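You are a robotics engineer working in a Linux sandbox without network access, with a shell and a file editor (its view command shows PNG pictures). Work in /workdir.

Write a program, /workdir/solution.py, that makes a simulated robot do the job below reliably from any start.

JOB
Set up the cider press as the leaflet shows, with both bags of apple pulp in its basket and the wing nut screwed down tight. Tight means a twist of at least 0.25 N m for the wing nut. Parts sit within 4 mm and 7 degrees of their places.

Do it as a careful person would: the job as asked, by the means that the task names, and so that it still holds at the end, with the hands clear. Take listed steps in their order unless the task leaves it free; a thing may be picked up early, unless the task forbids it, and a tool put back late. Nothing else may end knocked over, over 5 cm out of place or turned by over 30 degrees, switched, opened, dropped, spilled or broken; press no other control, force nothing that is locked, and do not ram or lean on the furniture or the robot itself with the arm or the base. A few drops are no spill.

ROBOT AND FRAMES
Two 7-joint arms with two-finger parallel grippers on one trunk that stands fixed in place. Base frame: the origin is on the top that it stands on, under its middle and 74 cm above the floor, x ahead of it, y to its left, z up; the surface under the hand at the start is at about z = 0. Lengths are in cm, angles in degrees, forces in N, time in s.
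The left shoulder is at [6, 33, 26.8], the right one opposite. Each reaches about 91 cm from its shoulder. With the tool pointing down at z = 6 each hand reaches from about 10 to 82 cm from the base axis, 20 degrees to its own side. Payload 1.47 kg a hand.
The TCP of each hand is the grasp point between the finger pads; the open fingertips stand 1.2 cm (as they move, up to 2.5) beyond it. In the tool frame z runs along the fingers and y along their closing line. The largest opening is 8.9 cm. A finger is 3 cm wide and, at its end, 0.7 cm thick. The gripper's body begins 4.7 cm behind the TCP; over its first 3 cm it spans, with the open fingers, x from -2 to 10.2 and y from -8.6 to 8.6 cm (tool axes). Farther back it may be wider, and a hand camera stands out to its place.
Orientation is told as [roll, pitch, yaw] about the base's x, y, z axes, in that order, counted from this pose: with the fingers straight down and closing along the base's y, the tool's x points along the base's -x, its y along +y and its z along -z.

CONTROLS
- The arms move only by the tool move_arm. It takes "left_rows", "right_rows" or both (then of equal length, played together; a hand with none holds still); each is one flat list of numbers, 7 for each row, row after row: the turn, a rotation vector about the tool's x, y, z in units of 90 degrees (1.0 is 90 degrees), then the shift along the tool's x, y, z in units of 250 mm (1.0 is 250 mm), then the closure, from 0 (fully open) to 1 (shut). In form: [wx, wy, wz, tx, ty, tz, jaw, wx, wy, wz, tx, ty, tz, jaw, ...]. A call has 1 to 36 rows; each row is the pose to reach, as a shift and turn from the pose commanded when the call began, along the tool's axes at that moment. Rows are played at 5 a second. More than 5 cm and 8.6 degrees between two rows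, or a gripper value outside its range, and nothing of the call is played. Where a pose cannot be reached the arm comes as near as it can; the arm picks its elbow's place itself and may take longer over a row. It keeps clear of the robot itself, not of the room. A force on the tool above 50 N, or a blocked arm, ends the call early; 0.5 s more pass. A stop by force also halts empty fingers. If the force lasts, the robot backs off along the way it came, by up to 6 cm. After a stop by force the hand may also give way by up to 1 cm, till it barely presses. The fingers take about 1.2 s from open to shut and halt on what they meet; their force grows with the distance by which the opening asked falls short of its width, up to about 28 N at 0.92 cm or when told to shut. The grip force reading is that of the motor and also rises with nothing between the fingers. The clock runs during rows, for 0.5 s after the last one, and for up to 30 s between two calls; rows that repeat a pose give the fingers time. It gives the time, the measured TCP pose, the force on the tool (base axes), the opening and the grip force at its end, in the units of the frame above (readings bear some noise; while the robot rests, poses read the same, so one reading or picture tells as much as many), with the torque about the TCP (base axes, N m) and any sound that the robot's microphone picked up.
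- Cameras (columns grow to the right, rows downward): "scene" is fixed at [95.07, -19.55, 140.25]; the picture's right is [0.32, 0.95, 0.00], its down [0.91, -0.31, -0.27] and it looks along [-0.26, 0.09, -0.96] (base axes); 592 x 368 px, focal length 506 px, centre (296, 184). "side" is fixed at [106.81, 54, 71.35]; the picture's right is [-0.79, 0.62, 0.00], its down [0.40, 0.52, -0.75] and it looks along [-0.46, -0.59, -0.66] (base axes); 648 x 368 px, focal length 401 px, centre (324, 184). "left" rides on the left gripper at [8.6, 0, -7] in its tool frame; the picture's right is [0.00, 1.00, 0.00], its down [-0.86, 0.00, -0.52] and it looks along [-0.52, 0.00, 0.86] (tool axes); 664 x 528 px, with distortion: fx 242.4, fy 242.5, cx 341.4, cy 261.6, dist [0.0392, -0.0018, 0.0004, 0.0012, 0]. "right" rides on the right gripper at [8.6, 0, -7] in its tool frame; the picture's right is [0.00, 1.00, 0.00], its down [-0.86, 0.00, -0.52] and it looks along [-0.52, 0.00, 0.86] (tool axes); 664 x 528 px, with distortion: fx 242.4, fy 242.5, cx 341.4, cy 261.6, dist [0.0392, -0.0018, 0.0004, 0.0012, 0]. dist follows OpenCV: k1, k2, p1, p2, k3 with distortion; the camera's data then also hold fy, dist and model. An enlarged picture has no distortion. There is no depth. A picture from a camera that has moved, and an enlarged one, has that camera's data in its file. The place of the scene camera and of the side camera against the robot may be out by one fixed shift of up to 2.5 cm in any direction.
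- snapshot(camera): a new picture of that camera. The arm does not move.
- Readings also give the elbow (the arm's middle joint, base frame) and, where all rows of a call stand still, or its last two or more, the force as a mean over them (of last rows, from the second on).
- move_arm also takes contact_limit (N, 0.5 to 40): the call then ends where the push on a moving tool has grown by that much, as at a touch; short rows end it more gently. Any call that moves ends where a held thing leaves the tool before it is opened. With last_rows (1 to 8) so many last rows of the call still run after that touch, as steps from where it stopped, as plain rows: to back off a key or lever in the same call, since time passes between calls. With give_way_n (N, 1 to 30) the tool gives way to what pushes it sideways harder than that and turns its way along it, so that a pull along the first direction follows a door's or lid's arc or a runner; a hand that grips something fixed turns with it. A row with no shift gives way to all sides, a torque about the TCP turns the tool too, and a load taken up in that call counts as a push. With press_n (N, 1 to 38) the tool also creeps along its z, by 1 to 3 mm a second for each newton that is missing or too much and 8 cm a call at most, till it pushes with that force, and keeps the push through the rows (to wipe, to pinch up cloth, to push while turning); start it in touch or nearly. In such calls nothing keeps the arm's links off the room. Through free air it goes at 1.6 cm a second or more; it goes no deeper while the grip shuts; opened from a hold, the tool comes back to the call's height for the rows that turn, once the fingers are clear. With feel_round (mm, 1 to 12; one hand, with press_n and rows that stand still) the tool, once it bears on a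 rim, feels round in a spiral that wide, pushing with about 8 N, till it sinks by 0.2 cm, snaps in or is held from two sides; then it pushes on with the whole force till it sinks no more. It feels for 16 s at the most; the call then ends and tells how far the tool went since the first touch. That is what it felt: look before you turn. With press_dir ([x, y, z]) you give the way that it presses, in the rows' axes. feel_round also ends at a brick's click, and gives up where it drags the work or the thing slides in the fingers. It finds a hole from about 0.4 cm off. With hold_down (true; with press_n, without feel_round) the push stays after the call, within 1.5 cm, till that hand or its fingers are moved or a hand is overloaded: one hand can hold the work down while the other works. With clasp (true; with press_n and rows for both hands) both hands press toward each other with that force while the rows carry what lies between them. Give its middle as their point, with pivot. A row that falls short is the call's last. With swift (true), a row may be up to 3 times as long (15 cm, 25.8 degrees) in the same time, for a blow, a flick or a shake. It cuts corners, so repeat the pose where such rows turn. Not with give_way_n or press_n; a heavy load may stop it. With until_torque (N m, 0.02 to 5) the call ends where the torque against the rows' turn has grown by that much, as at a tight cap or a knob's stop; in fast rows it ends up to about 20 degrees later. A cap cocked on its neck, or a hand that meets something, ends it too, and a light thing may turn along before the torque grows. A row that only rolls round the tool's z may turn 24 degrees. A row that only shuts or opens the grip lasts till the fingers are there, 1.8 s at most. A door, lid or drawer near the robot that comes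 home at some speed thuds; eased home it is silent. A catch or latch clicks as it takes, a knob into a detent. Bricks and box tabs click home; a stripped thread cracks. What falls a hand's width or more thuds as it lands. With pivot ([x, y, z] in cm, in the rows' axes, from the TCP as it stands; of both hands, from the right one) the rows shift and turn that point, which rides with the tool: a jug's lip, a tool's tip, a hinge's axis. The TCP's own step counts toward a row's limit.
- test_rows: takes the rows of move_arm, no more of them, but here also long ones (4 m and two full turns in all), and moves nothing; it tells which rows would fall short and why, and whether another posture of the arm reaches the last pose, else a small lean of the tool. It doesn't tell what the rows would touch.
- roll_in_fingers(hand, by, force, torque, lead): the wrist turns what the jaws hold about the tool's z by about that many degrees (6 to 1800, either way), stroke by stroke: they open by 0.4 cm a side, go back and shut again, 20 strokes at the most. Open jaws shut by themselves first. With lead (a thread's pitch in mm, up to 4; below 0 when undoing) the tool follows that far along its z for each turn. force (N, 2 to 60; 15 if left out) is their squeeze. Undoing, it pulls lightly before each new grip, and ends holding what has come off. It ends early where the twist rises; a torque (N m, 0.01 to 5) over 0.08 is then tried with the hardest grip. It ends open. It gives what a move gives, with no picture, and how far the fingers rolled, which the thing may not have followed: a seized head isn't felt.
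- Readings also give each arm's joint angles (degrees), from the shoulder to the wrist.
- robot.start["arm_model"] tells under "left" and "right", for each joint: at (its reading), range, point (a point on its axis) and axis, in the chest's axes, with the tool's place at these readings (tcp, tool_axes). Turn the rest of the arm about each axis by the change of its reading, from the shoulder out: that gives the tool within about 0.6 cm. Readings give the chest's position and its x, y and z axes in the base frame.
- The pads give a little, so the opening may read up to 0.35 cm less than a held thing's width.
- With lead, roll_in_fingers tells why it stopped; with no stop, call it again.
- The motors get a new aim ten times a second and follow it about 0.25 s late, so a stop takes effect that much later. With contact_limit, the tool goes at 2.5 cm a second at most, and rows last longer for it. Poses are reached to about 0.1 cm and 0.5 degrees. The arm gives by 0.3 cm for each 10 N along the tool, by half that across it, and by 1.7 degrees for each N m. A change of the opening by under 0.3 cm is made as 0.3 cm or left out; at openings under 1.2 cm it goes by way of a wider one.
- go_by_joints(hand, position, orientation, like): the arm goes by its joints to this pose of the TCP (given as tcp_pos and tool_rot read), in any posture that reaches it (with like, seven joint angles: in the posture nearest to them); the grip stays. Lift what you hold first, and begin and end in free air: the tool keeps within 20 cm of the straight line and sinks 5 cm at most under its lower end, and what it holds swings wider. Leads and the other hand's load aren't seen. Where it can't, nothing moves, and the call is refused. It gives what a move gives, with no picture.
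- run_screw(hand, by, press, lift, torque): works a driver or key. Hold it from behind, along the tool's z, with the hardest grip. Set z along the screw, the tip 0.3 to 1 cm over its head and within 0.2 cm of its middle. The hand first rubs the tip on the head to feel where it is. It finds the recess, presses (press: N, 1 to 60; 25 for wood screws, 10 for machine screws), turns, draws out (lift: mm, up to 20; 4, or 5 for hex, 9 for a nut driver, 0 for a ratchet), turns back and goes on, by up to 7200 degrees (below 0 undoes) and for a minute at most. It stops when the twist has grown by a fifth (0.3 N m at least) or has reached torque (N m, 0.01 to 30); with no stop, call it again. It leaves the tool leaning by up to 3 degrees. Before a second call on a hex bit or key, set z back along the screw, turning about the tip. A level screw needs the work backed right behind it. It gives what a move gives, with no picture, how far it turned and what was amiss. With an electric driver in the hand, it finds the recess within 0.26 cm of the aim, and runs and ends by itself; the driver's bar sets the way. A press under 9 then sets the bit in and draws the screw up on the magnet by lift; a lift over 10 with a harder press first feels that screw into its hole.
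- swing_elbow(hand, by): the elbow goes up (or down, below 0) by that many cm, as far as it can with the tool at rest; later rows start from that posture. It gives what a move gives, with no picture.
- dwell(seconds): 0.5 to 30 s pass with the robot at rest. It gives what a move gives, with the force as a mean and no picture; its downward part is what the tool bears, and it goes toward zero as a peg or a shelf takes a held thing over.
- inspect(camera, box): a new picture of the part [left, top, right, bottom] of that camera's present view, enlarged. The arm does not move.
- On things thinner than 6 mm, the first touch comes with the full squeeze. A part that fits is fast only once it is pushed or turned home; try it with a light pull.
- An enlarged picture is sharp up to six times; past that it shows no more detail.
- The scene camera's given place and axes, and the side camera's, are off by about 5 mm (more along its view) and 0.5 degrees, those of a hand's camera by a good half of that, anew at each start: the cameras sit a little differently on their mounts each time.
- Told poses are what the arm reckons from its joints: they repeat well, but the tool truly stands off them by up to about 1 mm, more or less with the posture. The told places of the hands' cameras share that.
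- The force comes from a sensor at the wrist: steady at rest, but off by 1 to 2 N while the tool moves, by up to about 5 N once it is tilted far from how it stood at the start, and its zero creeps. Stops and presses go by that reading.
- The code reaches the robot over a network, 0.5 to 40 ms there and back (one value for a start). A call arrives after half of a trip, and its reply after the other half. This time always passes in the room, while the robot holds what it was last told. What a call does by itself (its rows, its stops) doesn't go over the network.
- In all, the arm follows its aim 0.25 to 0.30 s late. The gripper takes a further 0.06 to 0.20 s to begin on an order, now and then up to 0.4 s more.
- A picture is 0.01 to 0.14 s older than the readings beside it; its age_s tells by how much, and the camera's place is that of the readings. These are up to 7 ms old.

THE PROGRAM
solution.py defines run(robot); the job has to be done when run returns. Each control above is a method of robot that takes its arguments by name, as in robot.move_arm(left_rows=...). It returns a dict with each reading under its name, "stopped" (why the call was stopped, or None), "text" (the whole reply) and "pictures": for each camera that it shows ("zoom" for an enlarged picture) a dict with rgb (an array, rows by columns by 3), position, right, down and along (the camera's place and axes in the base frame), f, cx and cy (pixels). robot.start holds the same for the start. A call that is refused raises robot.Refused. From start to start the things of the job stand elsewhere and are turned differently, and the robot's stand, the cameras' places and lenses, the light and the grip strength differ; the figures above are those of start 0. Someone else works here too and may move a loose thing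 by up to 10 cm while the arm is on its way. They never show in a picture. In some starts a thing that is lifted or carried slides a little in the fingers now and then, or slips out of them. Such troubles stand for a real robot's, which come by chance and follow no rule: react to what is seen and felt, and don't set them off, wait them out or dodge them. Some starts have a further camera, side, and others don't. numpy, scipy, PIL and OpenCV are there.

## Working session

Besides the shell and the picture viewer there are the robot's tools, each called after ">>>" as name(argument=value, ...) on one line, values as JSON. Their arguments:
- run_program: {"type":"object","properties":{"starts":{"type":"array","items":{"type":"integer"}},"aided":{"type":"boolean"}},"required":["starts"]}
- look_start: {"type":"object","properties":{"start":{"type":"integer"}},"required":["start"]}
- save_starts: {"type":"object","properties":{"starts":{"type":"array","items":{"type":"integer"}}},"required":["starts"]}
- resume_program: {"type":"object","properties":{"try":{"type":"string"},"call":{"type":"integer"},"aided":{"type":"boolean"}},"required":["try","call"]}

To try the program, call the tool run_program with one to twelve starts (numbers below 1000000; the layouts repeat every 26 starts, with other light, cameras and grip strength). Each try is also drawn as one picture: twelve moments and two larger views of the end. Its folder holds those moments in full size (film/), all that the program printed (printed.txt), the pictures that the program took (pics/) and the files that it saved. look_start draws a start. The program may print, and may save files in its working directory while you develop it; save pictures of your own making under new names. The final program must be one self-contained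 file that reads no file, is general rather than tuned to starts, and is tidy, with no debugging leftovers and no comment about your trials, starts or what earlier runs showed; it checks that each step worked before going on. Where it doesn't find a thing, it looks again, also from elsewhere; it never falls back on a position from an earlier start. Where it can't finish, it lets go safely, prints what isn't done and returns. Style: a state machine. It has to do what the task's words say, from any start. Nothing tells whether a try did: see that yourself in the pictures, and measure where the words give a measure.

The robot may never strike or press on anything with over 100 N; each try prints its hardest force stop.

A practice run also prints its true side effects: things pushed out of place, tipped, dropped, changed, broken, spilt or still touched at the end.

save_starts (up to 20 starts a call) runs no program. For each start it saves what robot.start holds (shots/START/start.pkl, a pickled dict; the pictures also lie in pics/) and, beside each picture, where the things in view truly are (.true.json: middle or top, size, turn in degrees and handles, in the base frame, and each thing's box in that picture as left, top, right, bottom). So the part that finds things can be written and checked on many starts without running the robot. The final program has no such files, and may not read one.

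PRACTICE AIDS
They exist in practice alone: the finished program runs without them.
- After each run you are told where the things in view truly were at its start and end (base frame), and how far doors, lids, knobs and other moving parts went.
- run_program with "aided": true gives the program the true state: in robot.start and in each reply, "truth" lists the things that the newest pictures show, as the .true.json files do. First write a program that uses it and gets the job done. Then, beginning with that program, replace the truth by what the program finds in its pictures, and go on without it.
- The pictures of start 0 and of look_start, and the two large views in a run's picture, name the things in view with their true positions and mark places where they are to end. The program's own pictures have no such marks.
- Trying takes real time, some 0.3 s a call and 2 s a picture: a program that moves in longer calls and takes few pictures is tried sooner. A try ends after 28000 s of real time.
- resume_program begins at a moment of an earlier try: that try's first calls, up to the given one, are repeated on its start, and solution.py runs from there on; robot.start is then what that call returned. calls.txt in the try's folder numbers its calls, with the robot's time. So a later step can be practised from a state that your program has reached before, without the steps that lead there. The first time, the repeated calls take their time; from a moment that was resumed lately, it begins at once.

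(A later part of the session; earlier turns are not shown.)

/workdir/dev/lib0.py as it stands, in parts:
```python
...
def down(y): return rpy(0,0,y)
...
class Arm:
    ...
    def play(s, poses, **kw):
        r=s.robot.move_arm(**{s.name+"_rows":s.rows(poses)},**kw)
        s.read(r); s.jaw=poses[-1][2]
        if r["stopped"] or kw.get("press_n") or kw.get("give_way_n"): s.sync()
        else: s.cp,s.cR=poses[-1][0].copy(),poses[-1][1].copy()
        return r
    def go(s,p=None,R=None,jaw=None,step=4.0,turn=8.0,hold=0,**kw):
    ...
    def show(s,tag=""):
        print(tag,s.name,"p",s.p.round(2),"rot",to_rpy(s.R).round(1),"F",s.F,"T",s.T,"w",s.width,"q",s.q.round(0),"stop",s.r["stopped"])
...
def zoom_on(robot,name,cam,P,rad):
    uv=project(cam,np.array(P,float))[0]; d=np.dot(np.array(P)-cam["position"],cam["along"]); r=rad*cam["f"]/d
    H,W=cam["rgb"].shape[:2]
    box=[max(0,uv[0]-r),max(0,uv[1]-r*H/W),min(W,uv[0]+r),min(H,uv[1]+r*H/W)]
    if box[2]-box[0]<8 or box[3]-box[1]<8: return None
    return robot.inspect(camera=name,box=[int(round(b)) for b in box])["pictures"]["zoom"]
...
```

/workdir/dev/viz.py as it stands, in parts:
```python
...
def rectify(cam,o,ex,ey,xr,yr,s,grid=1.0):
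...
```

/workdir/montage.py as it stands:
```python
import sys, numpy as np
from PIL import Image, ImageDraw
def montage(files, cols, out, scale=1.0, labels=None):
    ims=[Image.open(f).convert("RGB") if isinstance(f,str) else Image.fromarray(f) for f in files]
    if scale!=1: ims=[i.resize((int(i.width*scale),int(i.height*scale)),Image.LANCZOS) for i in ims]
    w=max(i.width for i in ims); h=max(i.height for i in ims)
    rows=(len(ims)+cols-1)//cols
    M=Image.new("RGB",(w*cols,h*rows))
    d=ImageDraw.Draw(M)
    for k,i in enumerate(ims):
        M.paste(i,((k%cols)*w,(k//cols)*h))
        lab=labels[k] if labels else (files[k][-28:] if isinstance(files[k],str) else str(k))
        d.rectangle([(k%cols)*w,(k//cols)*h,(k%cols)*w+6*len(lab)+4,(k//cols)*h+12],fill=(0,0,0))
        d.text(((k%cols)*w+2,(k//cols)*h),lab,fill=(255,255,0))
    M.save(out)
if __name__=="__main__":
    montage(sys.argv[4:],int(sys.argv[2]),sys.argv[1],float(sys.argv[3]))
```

View /workdir/v/a.png

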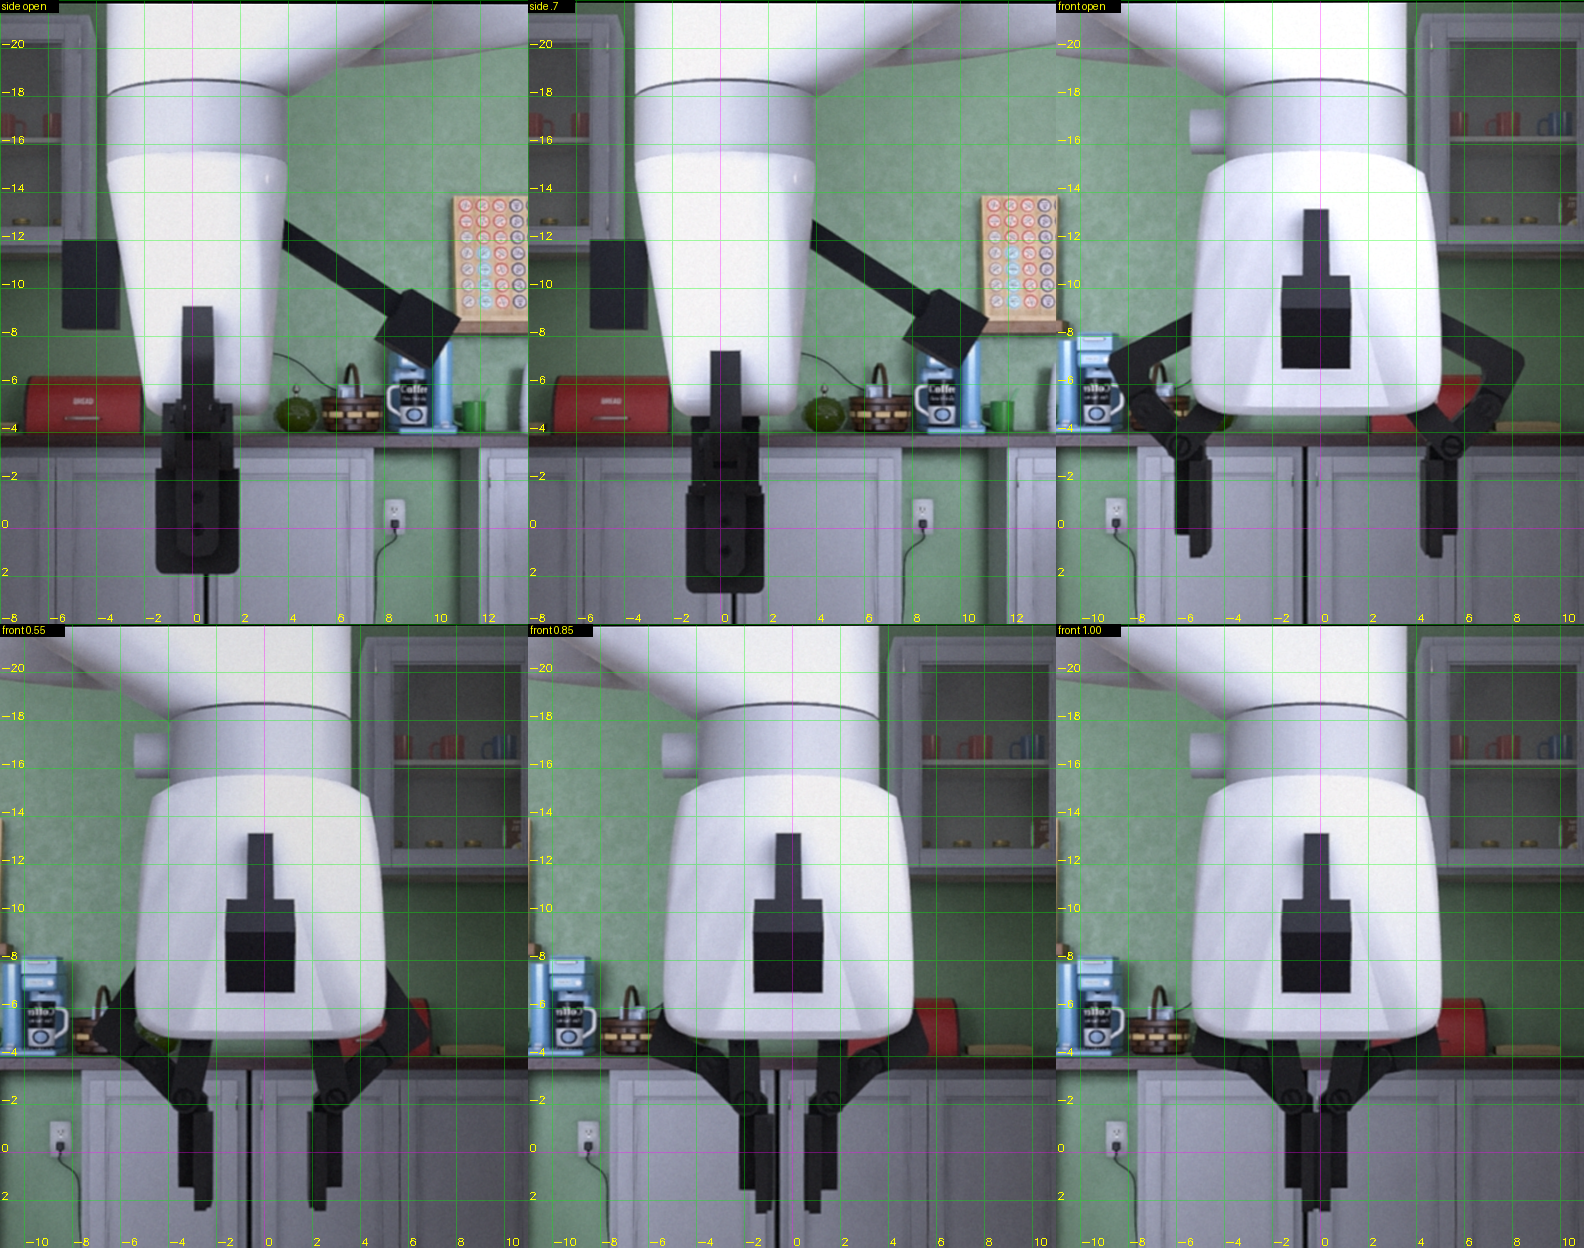

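```bash
cd /workdir; python3 - <<'EOF'
import sys; sys.path.insert(0,"dev")
from viz import *
log=pickle.load(open("dev/views10.pkl","rb"))
def top(i,z,xr,yr,s,g=1.0):
    n,k,c,t=log[i]; a=math.radians(t["yaw"]); o=np.array(t["centre"]); o[2]=z
    return rectify(c,o,[math.cos(a),math.sin(a),0],[math.sin(a),-math.cos(a),0],xr,yr,s,g)
ims=[top(1,10.4,(-9.5,9.5),(-4.5,4.5),50),top(2,10.4,(-9.5,9.5),(-4.5,4.5),50),top(1,9.4,(-9.5,9.5),(-4.5,4.5),50),top(2,9.4,(-9.5,9.5),(-4.5,4.5),50),top(11,10.4,(-9.5,9.5),(-4.5,4.5),50),top(11,9.4,(-9.5,9.5),(-4.5,4.5),50)]
montage(ims,2,"v/a.png",1,["1 z10.4","2 z10.4","1 9.4","2 9.4","11 10.4","11 9.4"])
EOF
```

```text
(no output)
```

View /workdir/v/a.png

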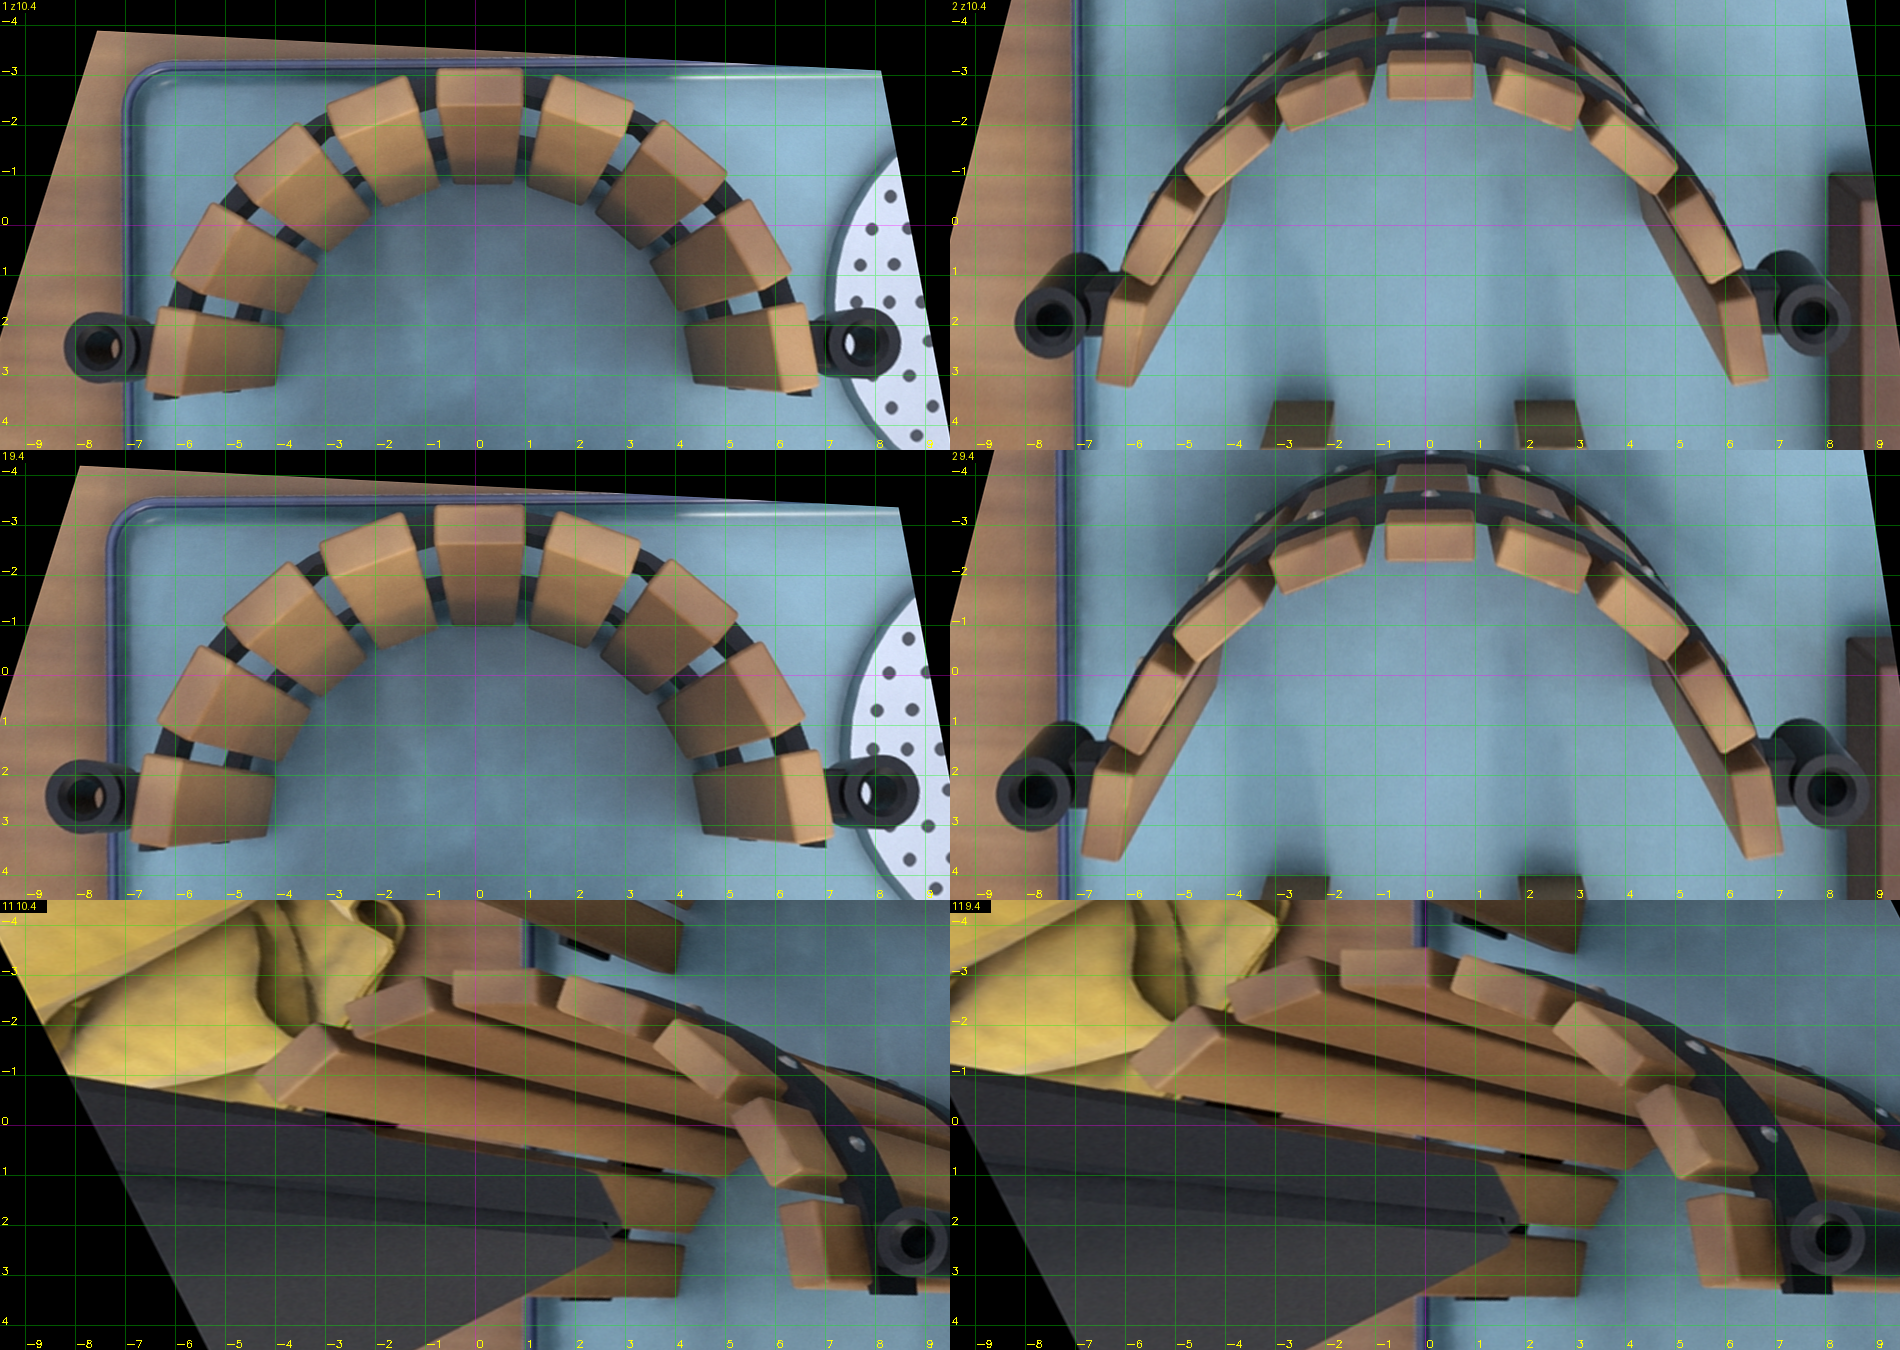

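```bash
cd /workdir; python3 - <<'EOF'
import sys; sys.path.insert(0,"dev")
from viz import *
log=pickle.load(open("dev/views10.pkl","rb"))
def top(i,z,xr,yr,s,g=1.0):
    n,k,c,t=log[i]; a=math.radians(t["yaw"]); o=np.array(t["centre"]); o[2]=z
    return rectify(c,o,[math.cos(a),math.sin(a),0],[math.sin(a),-math.cos(a),0],xr,yr,s,g)
X=(-6.2,6.2);Y=(-3.3,3.3)
L=[(14,7.4),(15,7.4),(16,1.6),(17,1.6),(16,3.2),(17,3.2),(20,1.5),(26,1.5),(20,3.6),(26,3.6),(18,2.4),(24,2.4),(3,2.8),(19,1.6),(25,1.6)]
montage([top(i,z,X,Y,50) for i,z in L],3,"v/a.png",1,[str(l) for l in L])
L=[(28,4.5),(30,4.5),(28,6.2),(30,6.2)]
montage([top(i,z,(-10,10),(-11,10.5),40) for i,z in L],2,"v/b.png",1,[str(l) for l in L])
EOF
```

```text
(no output)
```

View /workdir/v/a.png

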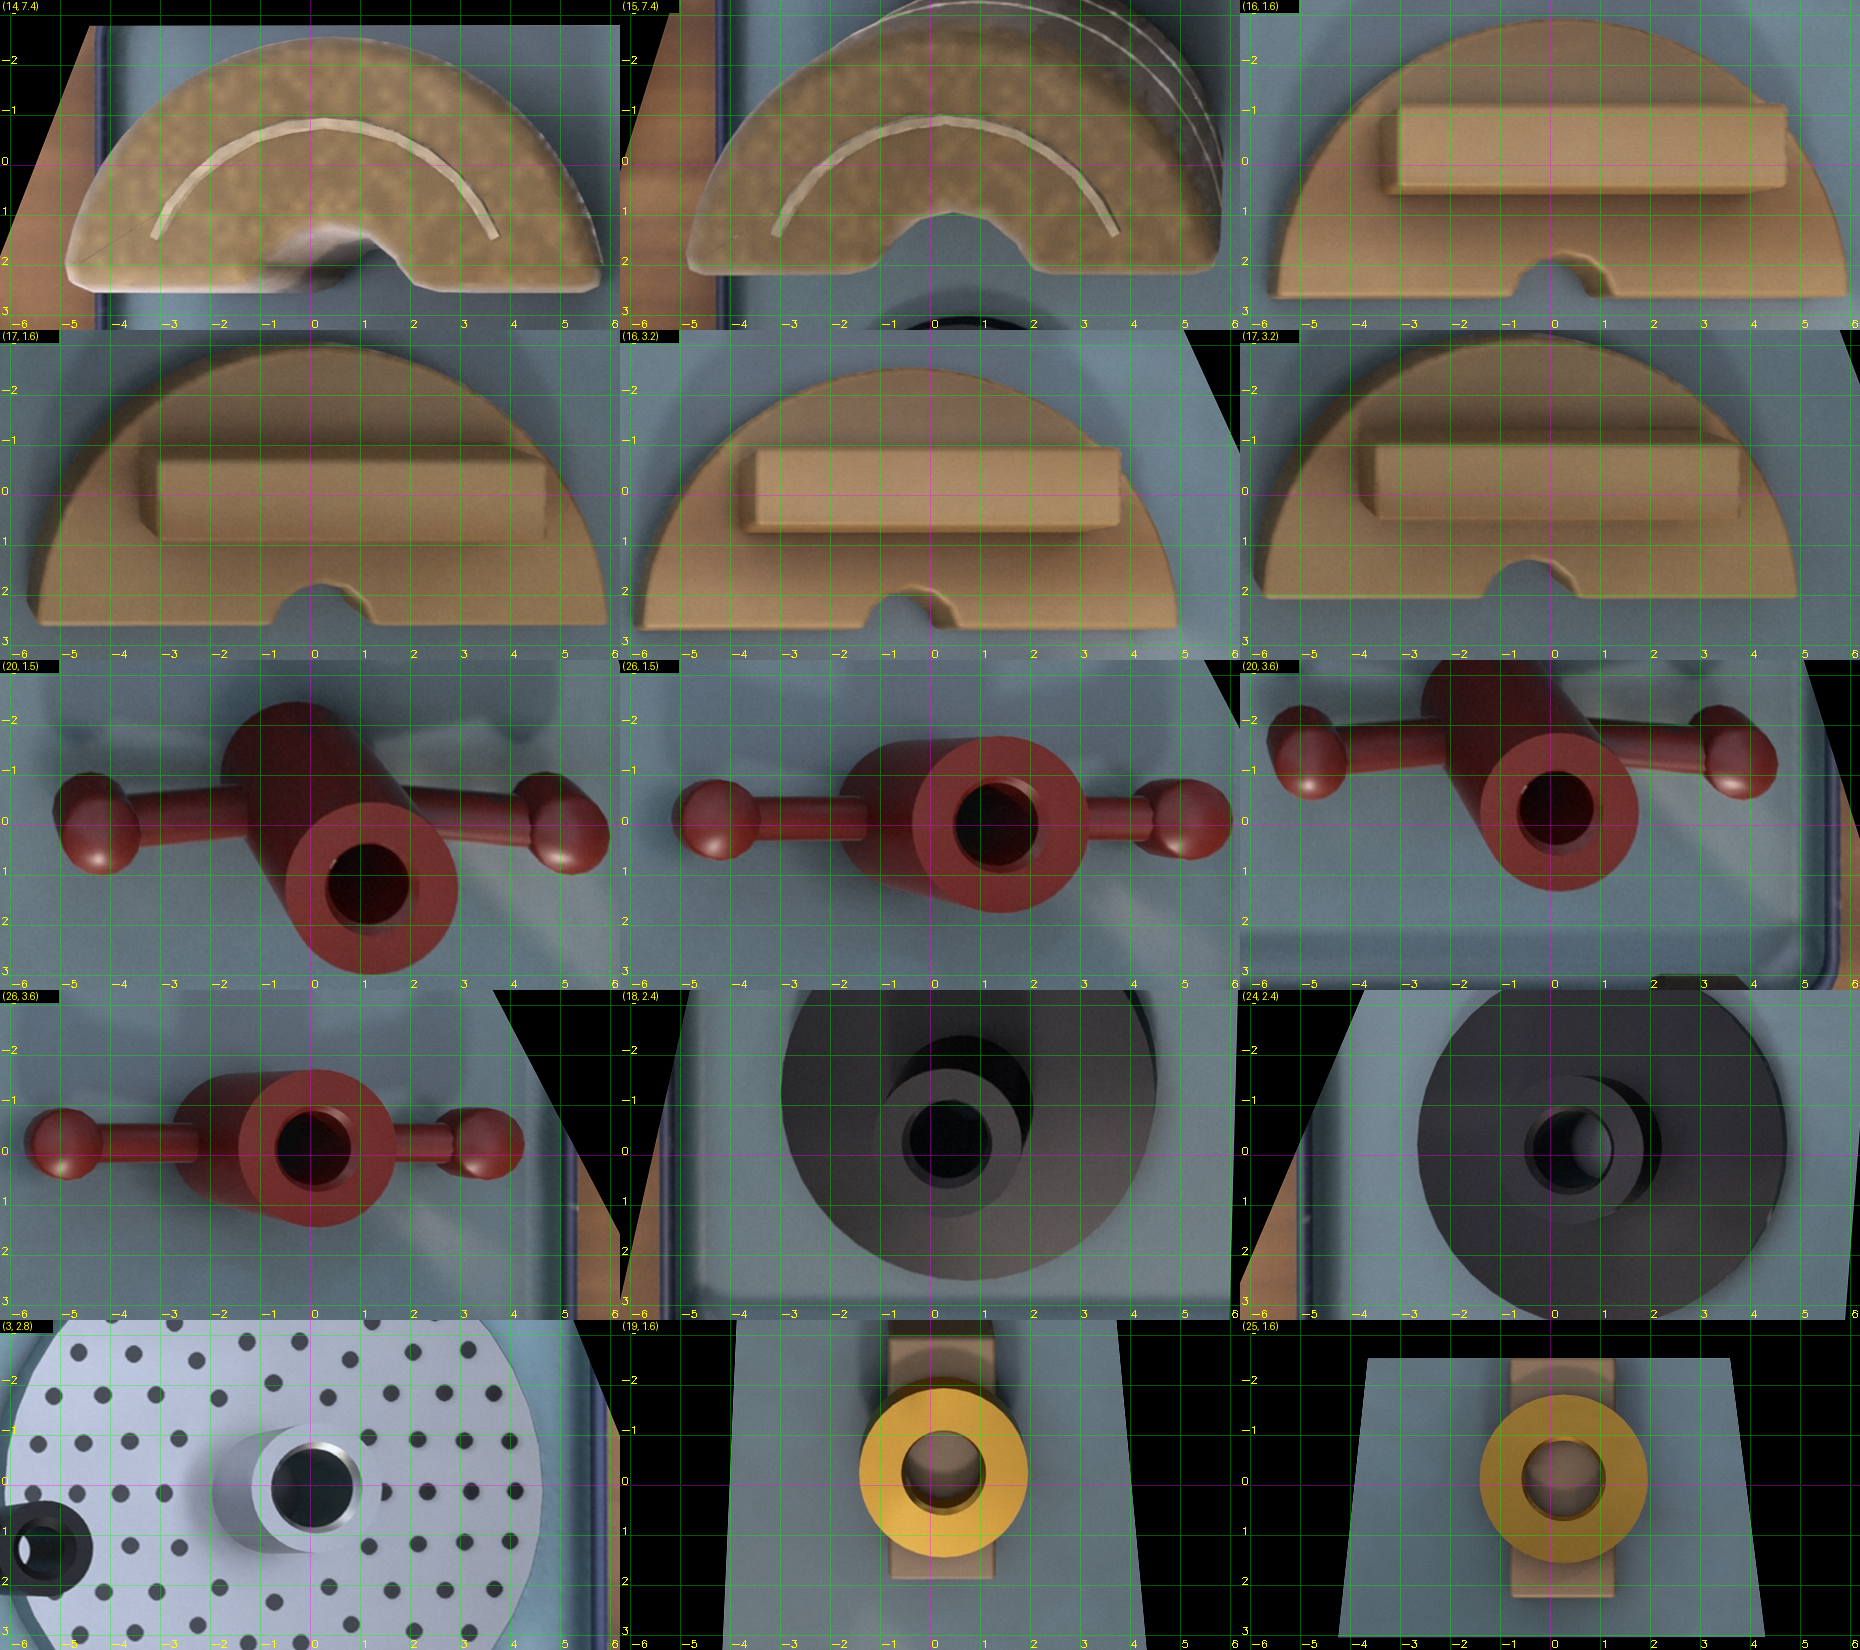

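View /workdir/v/b.png

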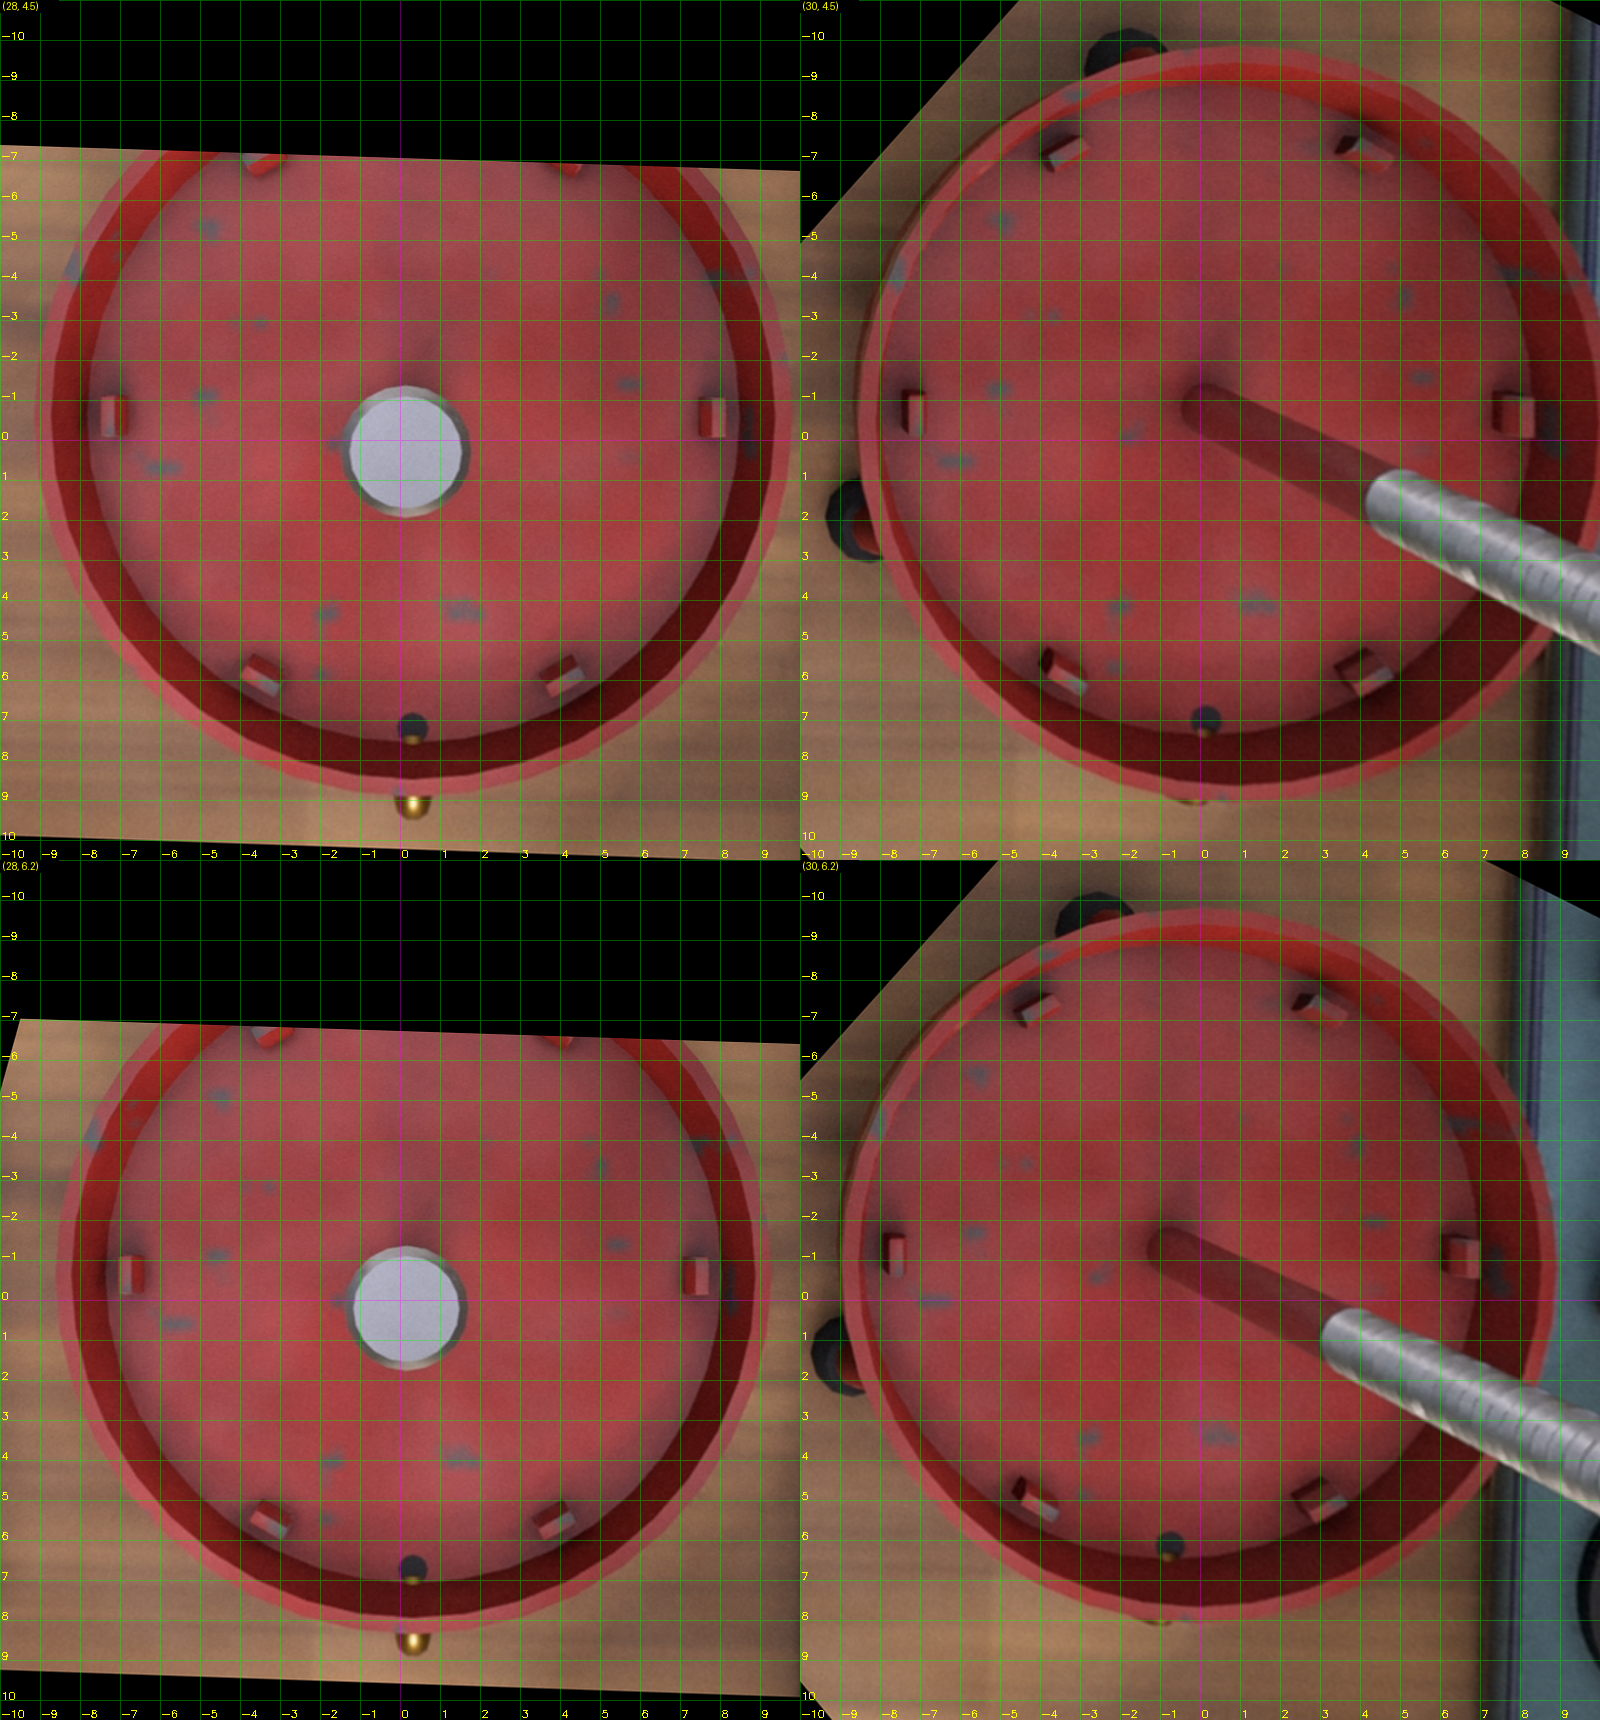

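```bash
cd /workdir; cat >> dev/lib0.py <<'EOF'
def tool(h,tilt): return down(h-180)@Rot.from_euler("y",-tilt,degrees=True).as_matrix()
def tip(w): return -3.0+math.sqrt(30.25-(w/2-0.89)**2)
def jaw(w): return min(1,max(0,1-w/8.88))
def dirv(a): return np.array([math.cos(math.radians(a)),math.sin(math.radians(a)),0.0])
def grip_tcp(xy,low,h,tilt,w,depth,px=0.0):
    """TCP such that the lowest pad corner is at height low and the pad point (px, tip-depth) lies over xy"""
    R=tool(h,tilt); t=tip(w)
    q=R@np.array([px,0,t-depth]); lo=min((R@np.array([s*1.5,0,t]))[2] for s in (1,-1))
    return np.array([xy[0]-q[0],xy[1]-q[1],low-lo])
Z=np.array([0,0,1.0])
def wrap(a): return (a+180)%360-180
def heading(R):
    y=R[:,1]; return math.degrees(math.atan2(y[1],y[0]))+90
def tilt_of(R): return math.degrees(math.atan2(-R[2,0],-R[2,2]))
def travel(A,p,h,tilt,step=4.5,**kw):
    sh=np.array([6,33 if A.name=="left" else -33]); az=lambda p: math.degrees(math.atan2(p[1]-sh[1],p[0]-sh[0]))
    p=np.array(p,float); p0=A.cp.copy(); h0=az(p0)+wrap(heading(A.cR)-az(p0)); t0=tilt_of(A.cR); h1=az(p)+wrap(h-az(p))
    q7=A.q[6]*(1 if A.name=="left" else -1)
    if abs(h0-az(p0)-q7)>180: h0+=360*np.sign(q7)
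    n=max(1,int(math.ceil(max(np.linalg.norm(p-p0)/step,math.hypot(h1-h0,tilt-t0)/8))))
    poses=[(p0+(p-p0)*k/n,tool(h0+(h1-h0)*k/n,t0+(tilt-t0)*k/n),A.jaw) for k in range(1,n+1)]
    for i in range(0,n,36):
        r=A.play(poses[i:i+36],**kw)
        if r["stopped"]: print("STOP",r["text"]); break
    if np.linalg.norm(A.p-p)>0.5: print("SHORT",r["text"])
    return r
def extra(r): return [l for l in r["text"].split("\n") if not l.startswith(("left_","right_","chest","time_s")) and "joints allow" not in l]
EOF
cat > dev/e4.py <<'EOF'
LOG=[]
def run(robot):
    L,Rr=Arm(robot,"left"),Arm(robot,"right")
    axis=np.array([54.5,1.7,0])-0.6*dirv(2); sp=2
    def see(tag,names,P=None,rad=16):
        r=robot.snapshot(camera="side"); 
        for t in r["truth"]:
            if t["name"] in names: print("  ",tag,{k:v for k,v in t.items() if k not in("box","size")})
        z=zoom_on(robot,"side",r["pictures"]["side"],axis+12*Z if P is None else P,rad); LOG.append((tag,z,r["truth"]))
    def own(A,tag):
        r=robot.snapshot(camera=A.name); LOG.append((tag,r["pictures"][A.name],r["truth"],A.p.copy(),A.R.copy(),A.width))
    L.go([40,35,38])
    A=Rr
    # drain plate
    c=np.array([40.7,-19.7,0]); h=100;t=37
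    g=grip_tcp(c,0.8+0.2,h,t,2.6,1.2,-0.3); off=g-c-0.4*Z
    A.go(jaw=jaw(4.5)); travel(A,g+22*Z,h,t); A.show("pre"); A.go(g+2*Z); r=A.go(g,step=1,contact_limit=5); A.show("at"); own(A,"drain at")
    r=A.go(jaw=1,hold=2); A.show("grip"); print(r["right_grip_force"])
    A.go(g+25*Z,hold=2); A.show("lifted"); own(A,"drain lifted")
    h2=150; off2=Rot.from_euler("z",h2-h,degrees=True).apply(off)
    travel(A,axis+off2+25*Z,h2,t); A.go(axis+off2+23*Z); A.show("over"); see("drain over",["drain plate"],axis+22*Z,22); own(A,"drain over")
    r=A.go(axis+off2+19*Z,step=1,contact_limit=4); A.show("thread"); print(extra(r))
    if not r["stopped"]:
        r=A.go(axis+off2+3*Z,step=1,contact_limit=5); A.show("down"); print(extra(r), "bottom z",(A.p-off2)[2])
    see("drain down",["drain plate"],None,26)
    A.go(jaw=jaw(4.5),hold=2); A.go(A.cp-4*A.cR[:,2]); A.go(A.cp+20*Z); see("drain done",["drain plate","press pan"])
    # basket halves
    for k,(c,yaw,tgt) in enumerate([((51.1,-34.8),93,sp),((40.6,-35.4),93,sp+180)]):
        ap=yaw+90; o=np.array([*c,0])-3.55*dirv(ap); h=ap+(90 if k==0 else -90); t=-22
        g=grip_tcp(o+6.25*dirv(ap),10.4-2.6,h,t,1.0,1.2); off=g-o-0.4*Z
        A.go(jaw=jaw(3)); travel(A,[*g[:2],30],h,t); A.show("pre"); A.go(g+4*Z); own(A,"basket pre"); r=A.go(g,step=1,contact_limit=5); A.show("at")
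        r=A.go(jaw=1,hold=2); A.show("grip")
        A.go(g+16*Z,hold=2); A.show("lifted"); own(A,"basket lifted"); see("basket lifted",["basket half"],g+12*Z,22)
        h2=h+tgt-ap; off2=Rot.from_euler("z",h2-h,degrees=True).apply(off)
        A.go(g+24*Z); travel(A,axis+off2+24*Z+1.0*dirv(tgt),h2,t); A.go(axis+off2+6.5*Z+1.0*dirv(tgt)); A.go(axis+off2+6*Z); A.show("over"); own(A,"basket over"); see("basket over",["basket half"],None,26)
        r=A.go(axis+off2+3*Z,step=0.5,contact_limit=4); A.show("down"); print(extra(r), "bottom z",(A.p-off2)[2])
        A.go(jaw=jaw(2.5),hold=2); A.go(A.cp-4*A.cR[:,2]); A.go(A.cp+12*Z); own(A,"basket done"); see("basket done",["basket half","press pan"])
    pickle.dump(LOG,open("views.pkl","wb"))
EOF
cat dev/lib0.py dev/e4.py > solution.py
```

```text
(no output)
```

>>> run_program(starts=[10], aided=true)

```text
start 10: the program ran to its end; ended at 82 s after 71 calls; force stops 0; side effects: none; picture: runs/007_start10/film.png
truly, at the start (base frame, cm): press pan middle [54.5, 1.7, 11.1], turned 92.0 degrees; drain plate middle [40.7, -19.7, 1.6], turned 93.0 degrees; basket half middle [40.6, -35.4, 5.4], turned 93.0 degrees; lock staple middle [62.0, -38.0, 2.7], turned 93.0 degrees; apple pulp bag middle [44.6, 22.0, 3.9], turned 90.0 degrees; half-moon plate middle [44.1, 38.0, 1.8], turned 90.0 degrees; press block middle [56.9, -21.8, 1.7], turned 93.0 degrees; basket half middle [51.1, -34.8, 5.4], turned 93.0 degrees; lock staple middle [61.6, -31.0, 2.7], turned 93.0 degrees; apple pulp bag middle [54.1, 22.0, 3.9], turned 90.0 degrees; half-moon plate middle [53.1, 38.0, 1.8], turned 90.0 degrees; press block middle [56.5, -15.8, 1.7], turned 93.0 degrees; thrust plate middle [64.8,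 20.5, 1.4], turned 90.0 degrees; brass washer middle [64.8, 29.5, 1.4], turned 90.0 degrees; wing nut middle [64.5, 39.5, 2.0], turned 90.0 degrees; press leaflet middle [19.9, 5.7, 13.3], turned 87.0 degrees
truly, at the end (base frame, cm): press pan middle [54.5, 1.7, 11.1], turned 92.0 degrees; drain plate middle [54.1, 1.7, 5.7], turned 142.0 degrees; basket half middle [50.7, 1.6, 10.4], turned 92.0 degrees; lock staple middle [62.0, -38.0, 2.7], turned 93.0 degrees; apple pulp bag middle [44.6, 22.0, 3.9], turned 90.0 degrees; half-moon plate middle [44.1, 38.0, 1.8], turned 90.0 degrees; press block middle [56.9, -21.8, 1.7], turned 93.0 degrees; basket half middle [57.8, 1.8, 9.5], turned -88.0 degrees; lock staple middle [61.6, -31.0, 2.7], turned 93.0 degrees; apple pulp bag middle [54.1, 22.0, 3.9], turned 90.0 degrees; half-moon plate middle [53.1, 38.0, 1.8], turned 90.0 degrees; press block middle [56.5, -15.8, 1.7], turned 93.0 degrees; thrust plate middle [64.8, 20.5, 1.4], turned 90.0 degrees; brass washer middle [64.8, 29.5, 1.4], turned 90.0 degrees; wing nut middle [64.5, 39.5, 2.0], turned 90.0 degrees; press leaflet middle [19.9, 5.7, 13.3], turned 87.0 degrees
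   basket done {'name': 'press pan', 'centre': [54.5, 1.7, 11.1], 'yaw': 92.0, 'tilt': 0, 'foot_top_z': [-0.2, 22.4]}
   basket done {'name': 'basket half', 'centre': [40.6, -35.4, 5.4], 'yaw': 93.0, 'tilt': 0, 'foot_top_z': [0.4, 10.4]}
   basket done {'name': 'basket half', 'centre': [57.8, 1.8, 9.5], 'yaw': -88.0, 'tilt': 0, 'foot_top_z': [4.5, 14.5]}
pre right p [ 38.06 -35.99  30.06] rot [  0.   22.  -86.8] F [ 0.2  0.2 -0.2] T [-0.01  0.03  0.01] w 3.01 q [  10.  -28.  -24.  131.   10.   81. -106.] stop None
at right p [ 38.1  -36.1   10.73] rot [  0.   22.1 -86.8] F [0.2 0.1 0. ] T [-0.02  0.02  0.01] w 2.96 q [  14.  -13.  -31.  151.   19.   49. -123.] stop None
grip right p [ 38.08 -36.11  10.73] rot [ -0.3  22.  -86.9] F [-0.7  0.   0.3] T [-0.04  0.15  0.01] w 1.15 q [  14.  -13.  -31.  151.   19.   49. -123.] stop None
lifted right p [ 38.08 -36.06  26.65] rot [ -0.1  22.1 -86.8] F [ 0.  0. -2.] T [0.02 0.04 0.  ] w 1.12 q [  10.  -28.  -26.  136.   10.   76. -108.] stop None
   basket lifted {'name': 'basket half', 'centre': [41.2, -35.4, 21.6], 'yaw': 93.0, 'tilt': 4, 'foot_top_z': [16.3, 26.9]}
   basket lifted {'name': 'basket half', 'centre': [57.8, 1.8, 9.5], 'yaw': -88.0, 'tilt': 0, 'foot_top_z': [4.5, 14.5]}
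over right p [47.67  0.89 16.23] rot [  0.2  22.  -87.7] F [-0.3  0.1 -1.9] T [-0.04  0.07  0.  ] w 1.12 q [ 28.  10.   6. 120.  27.  41. -78.] stop None
   basket over {'name': 'basket half', 'centre': [50.8, 1.6, 11.1], 'yaw': 92.0, 'tilt': 4, 'foot_top_z': [5.8, 16.5]}
   basket over {'name': 'basket half', 'centre': [57.8, 1.8, 9.5], 'yaw': -88.0, 'tilt': 0, 'foot_top_z': [4.5, 14.5]}
down right p [47.62  0.95 15.48] rot [  0.   22.  -87.9] F [-1.  -0.2 -1.9] T [-0.02  0.19 -0.02] w 1.12 q [ 27.  11.   7. 120.  28.  40. -78.] stop stopped in row 4 (right hand): the force on the tool changed by as much as was asked; the commanded pose now lies on the row's line, as far along as the tool got
["stopped in row 4 (right hand): the force on the tool changed by as much as was asked; the commanded pose now lies on the row's line, as far along as the tool got"] bottom z 5.212967053718613
   basket done {'name': 'press pan', 'centre': [54.5, 1.7, 11.1], 'yaw': 92.0, 'tilt': 0, 'foot_top_z': [-0.2, 22.4]}
   basket done {'name': 'basket half', 'centre': [50.7, 1.6, 10.4], 'yaw': 92.0, 'tilt': 6, 'foot_top_z': [5.0, 15.7]}
   basket done {'name': 'basket half', 'centre': [57.8, 1.8, 9.5], 'yaw': -88.0, 'tilt': 0, 'foot_top_z': [4.5, 14.5]}
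```

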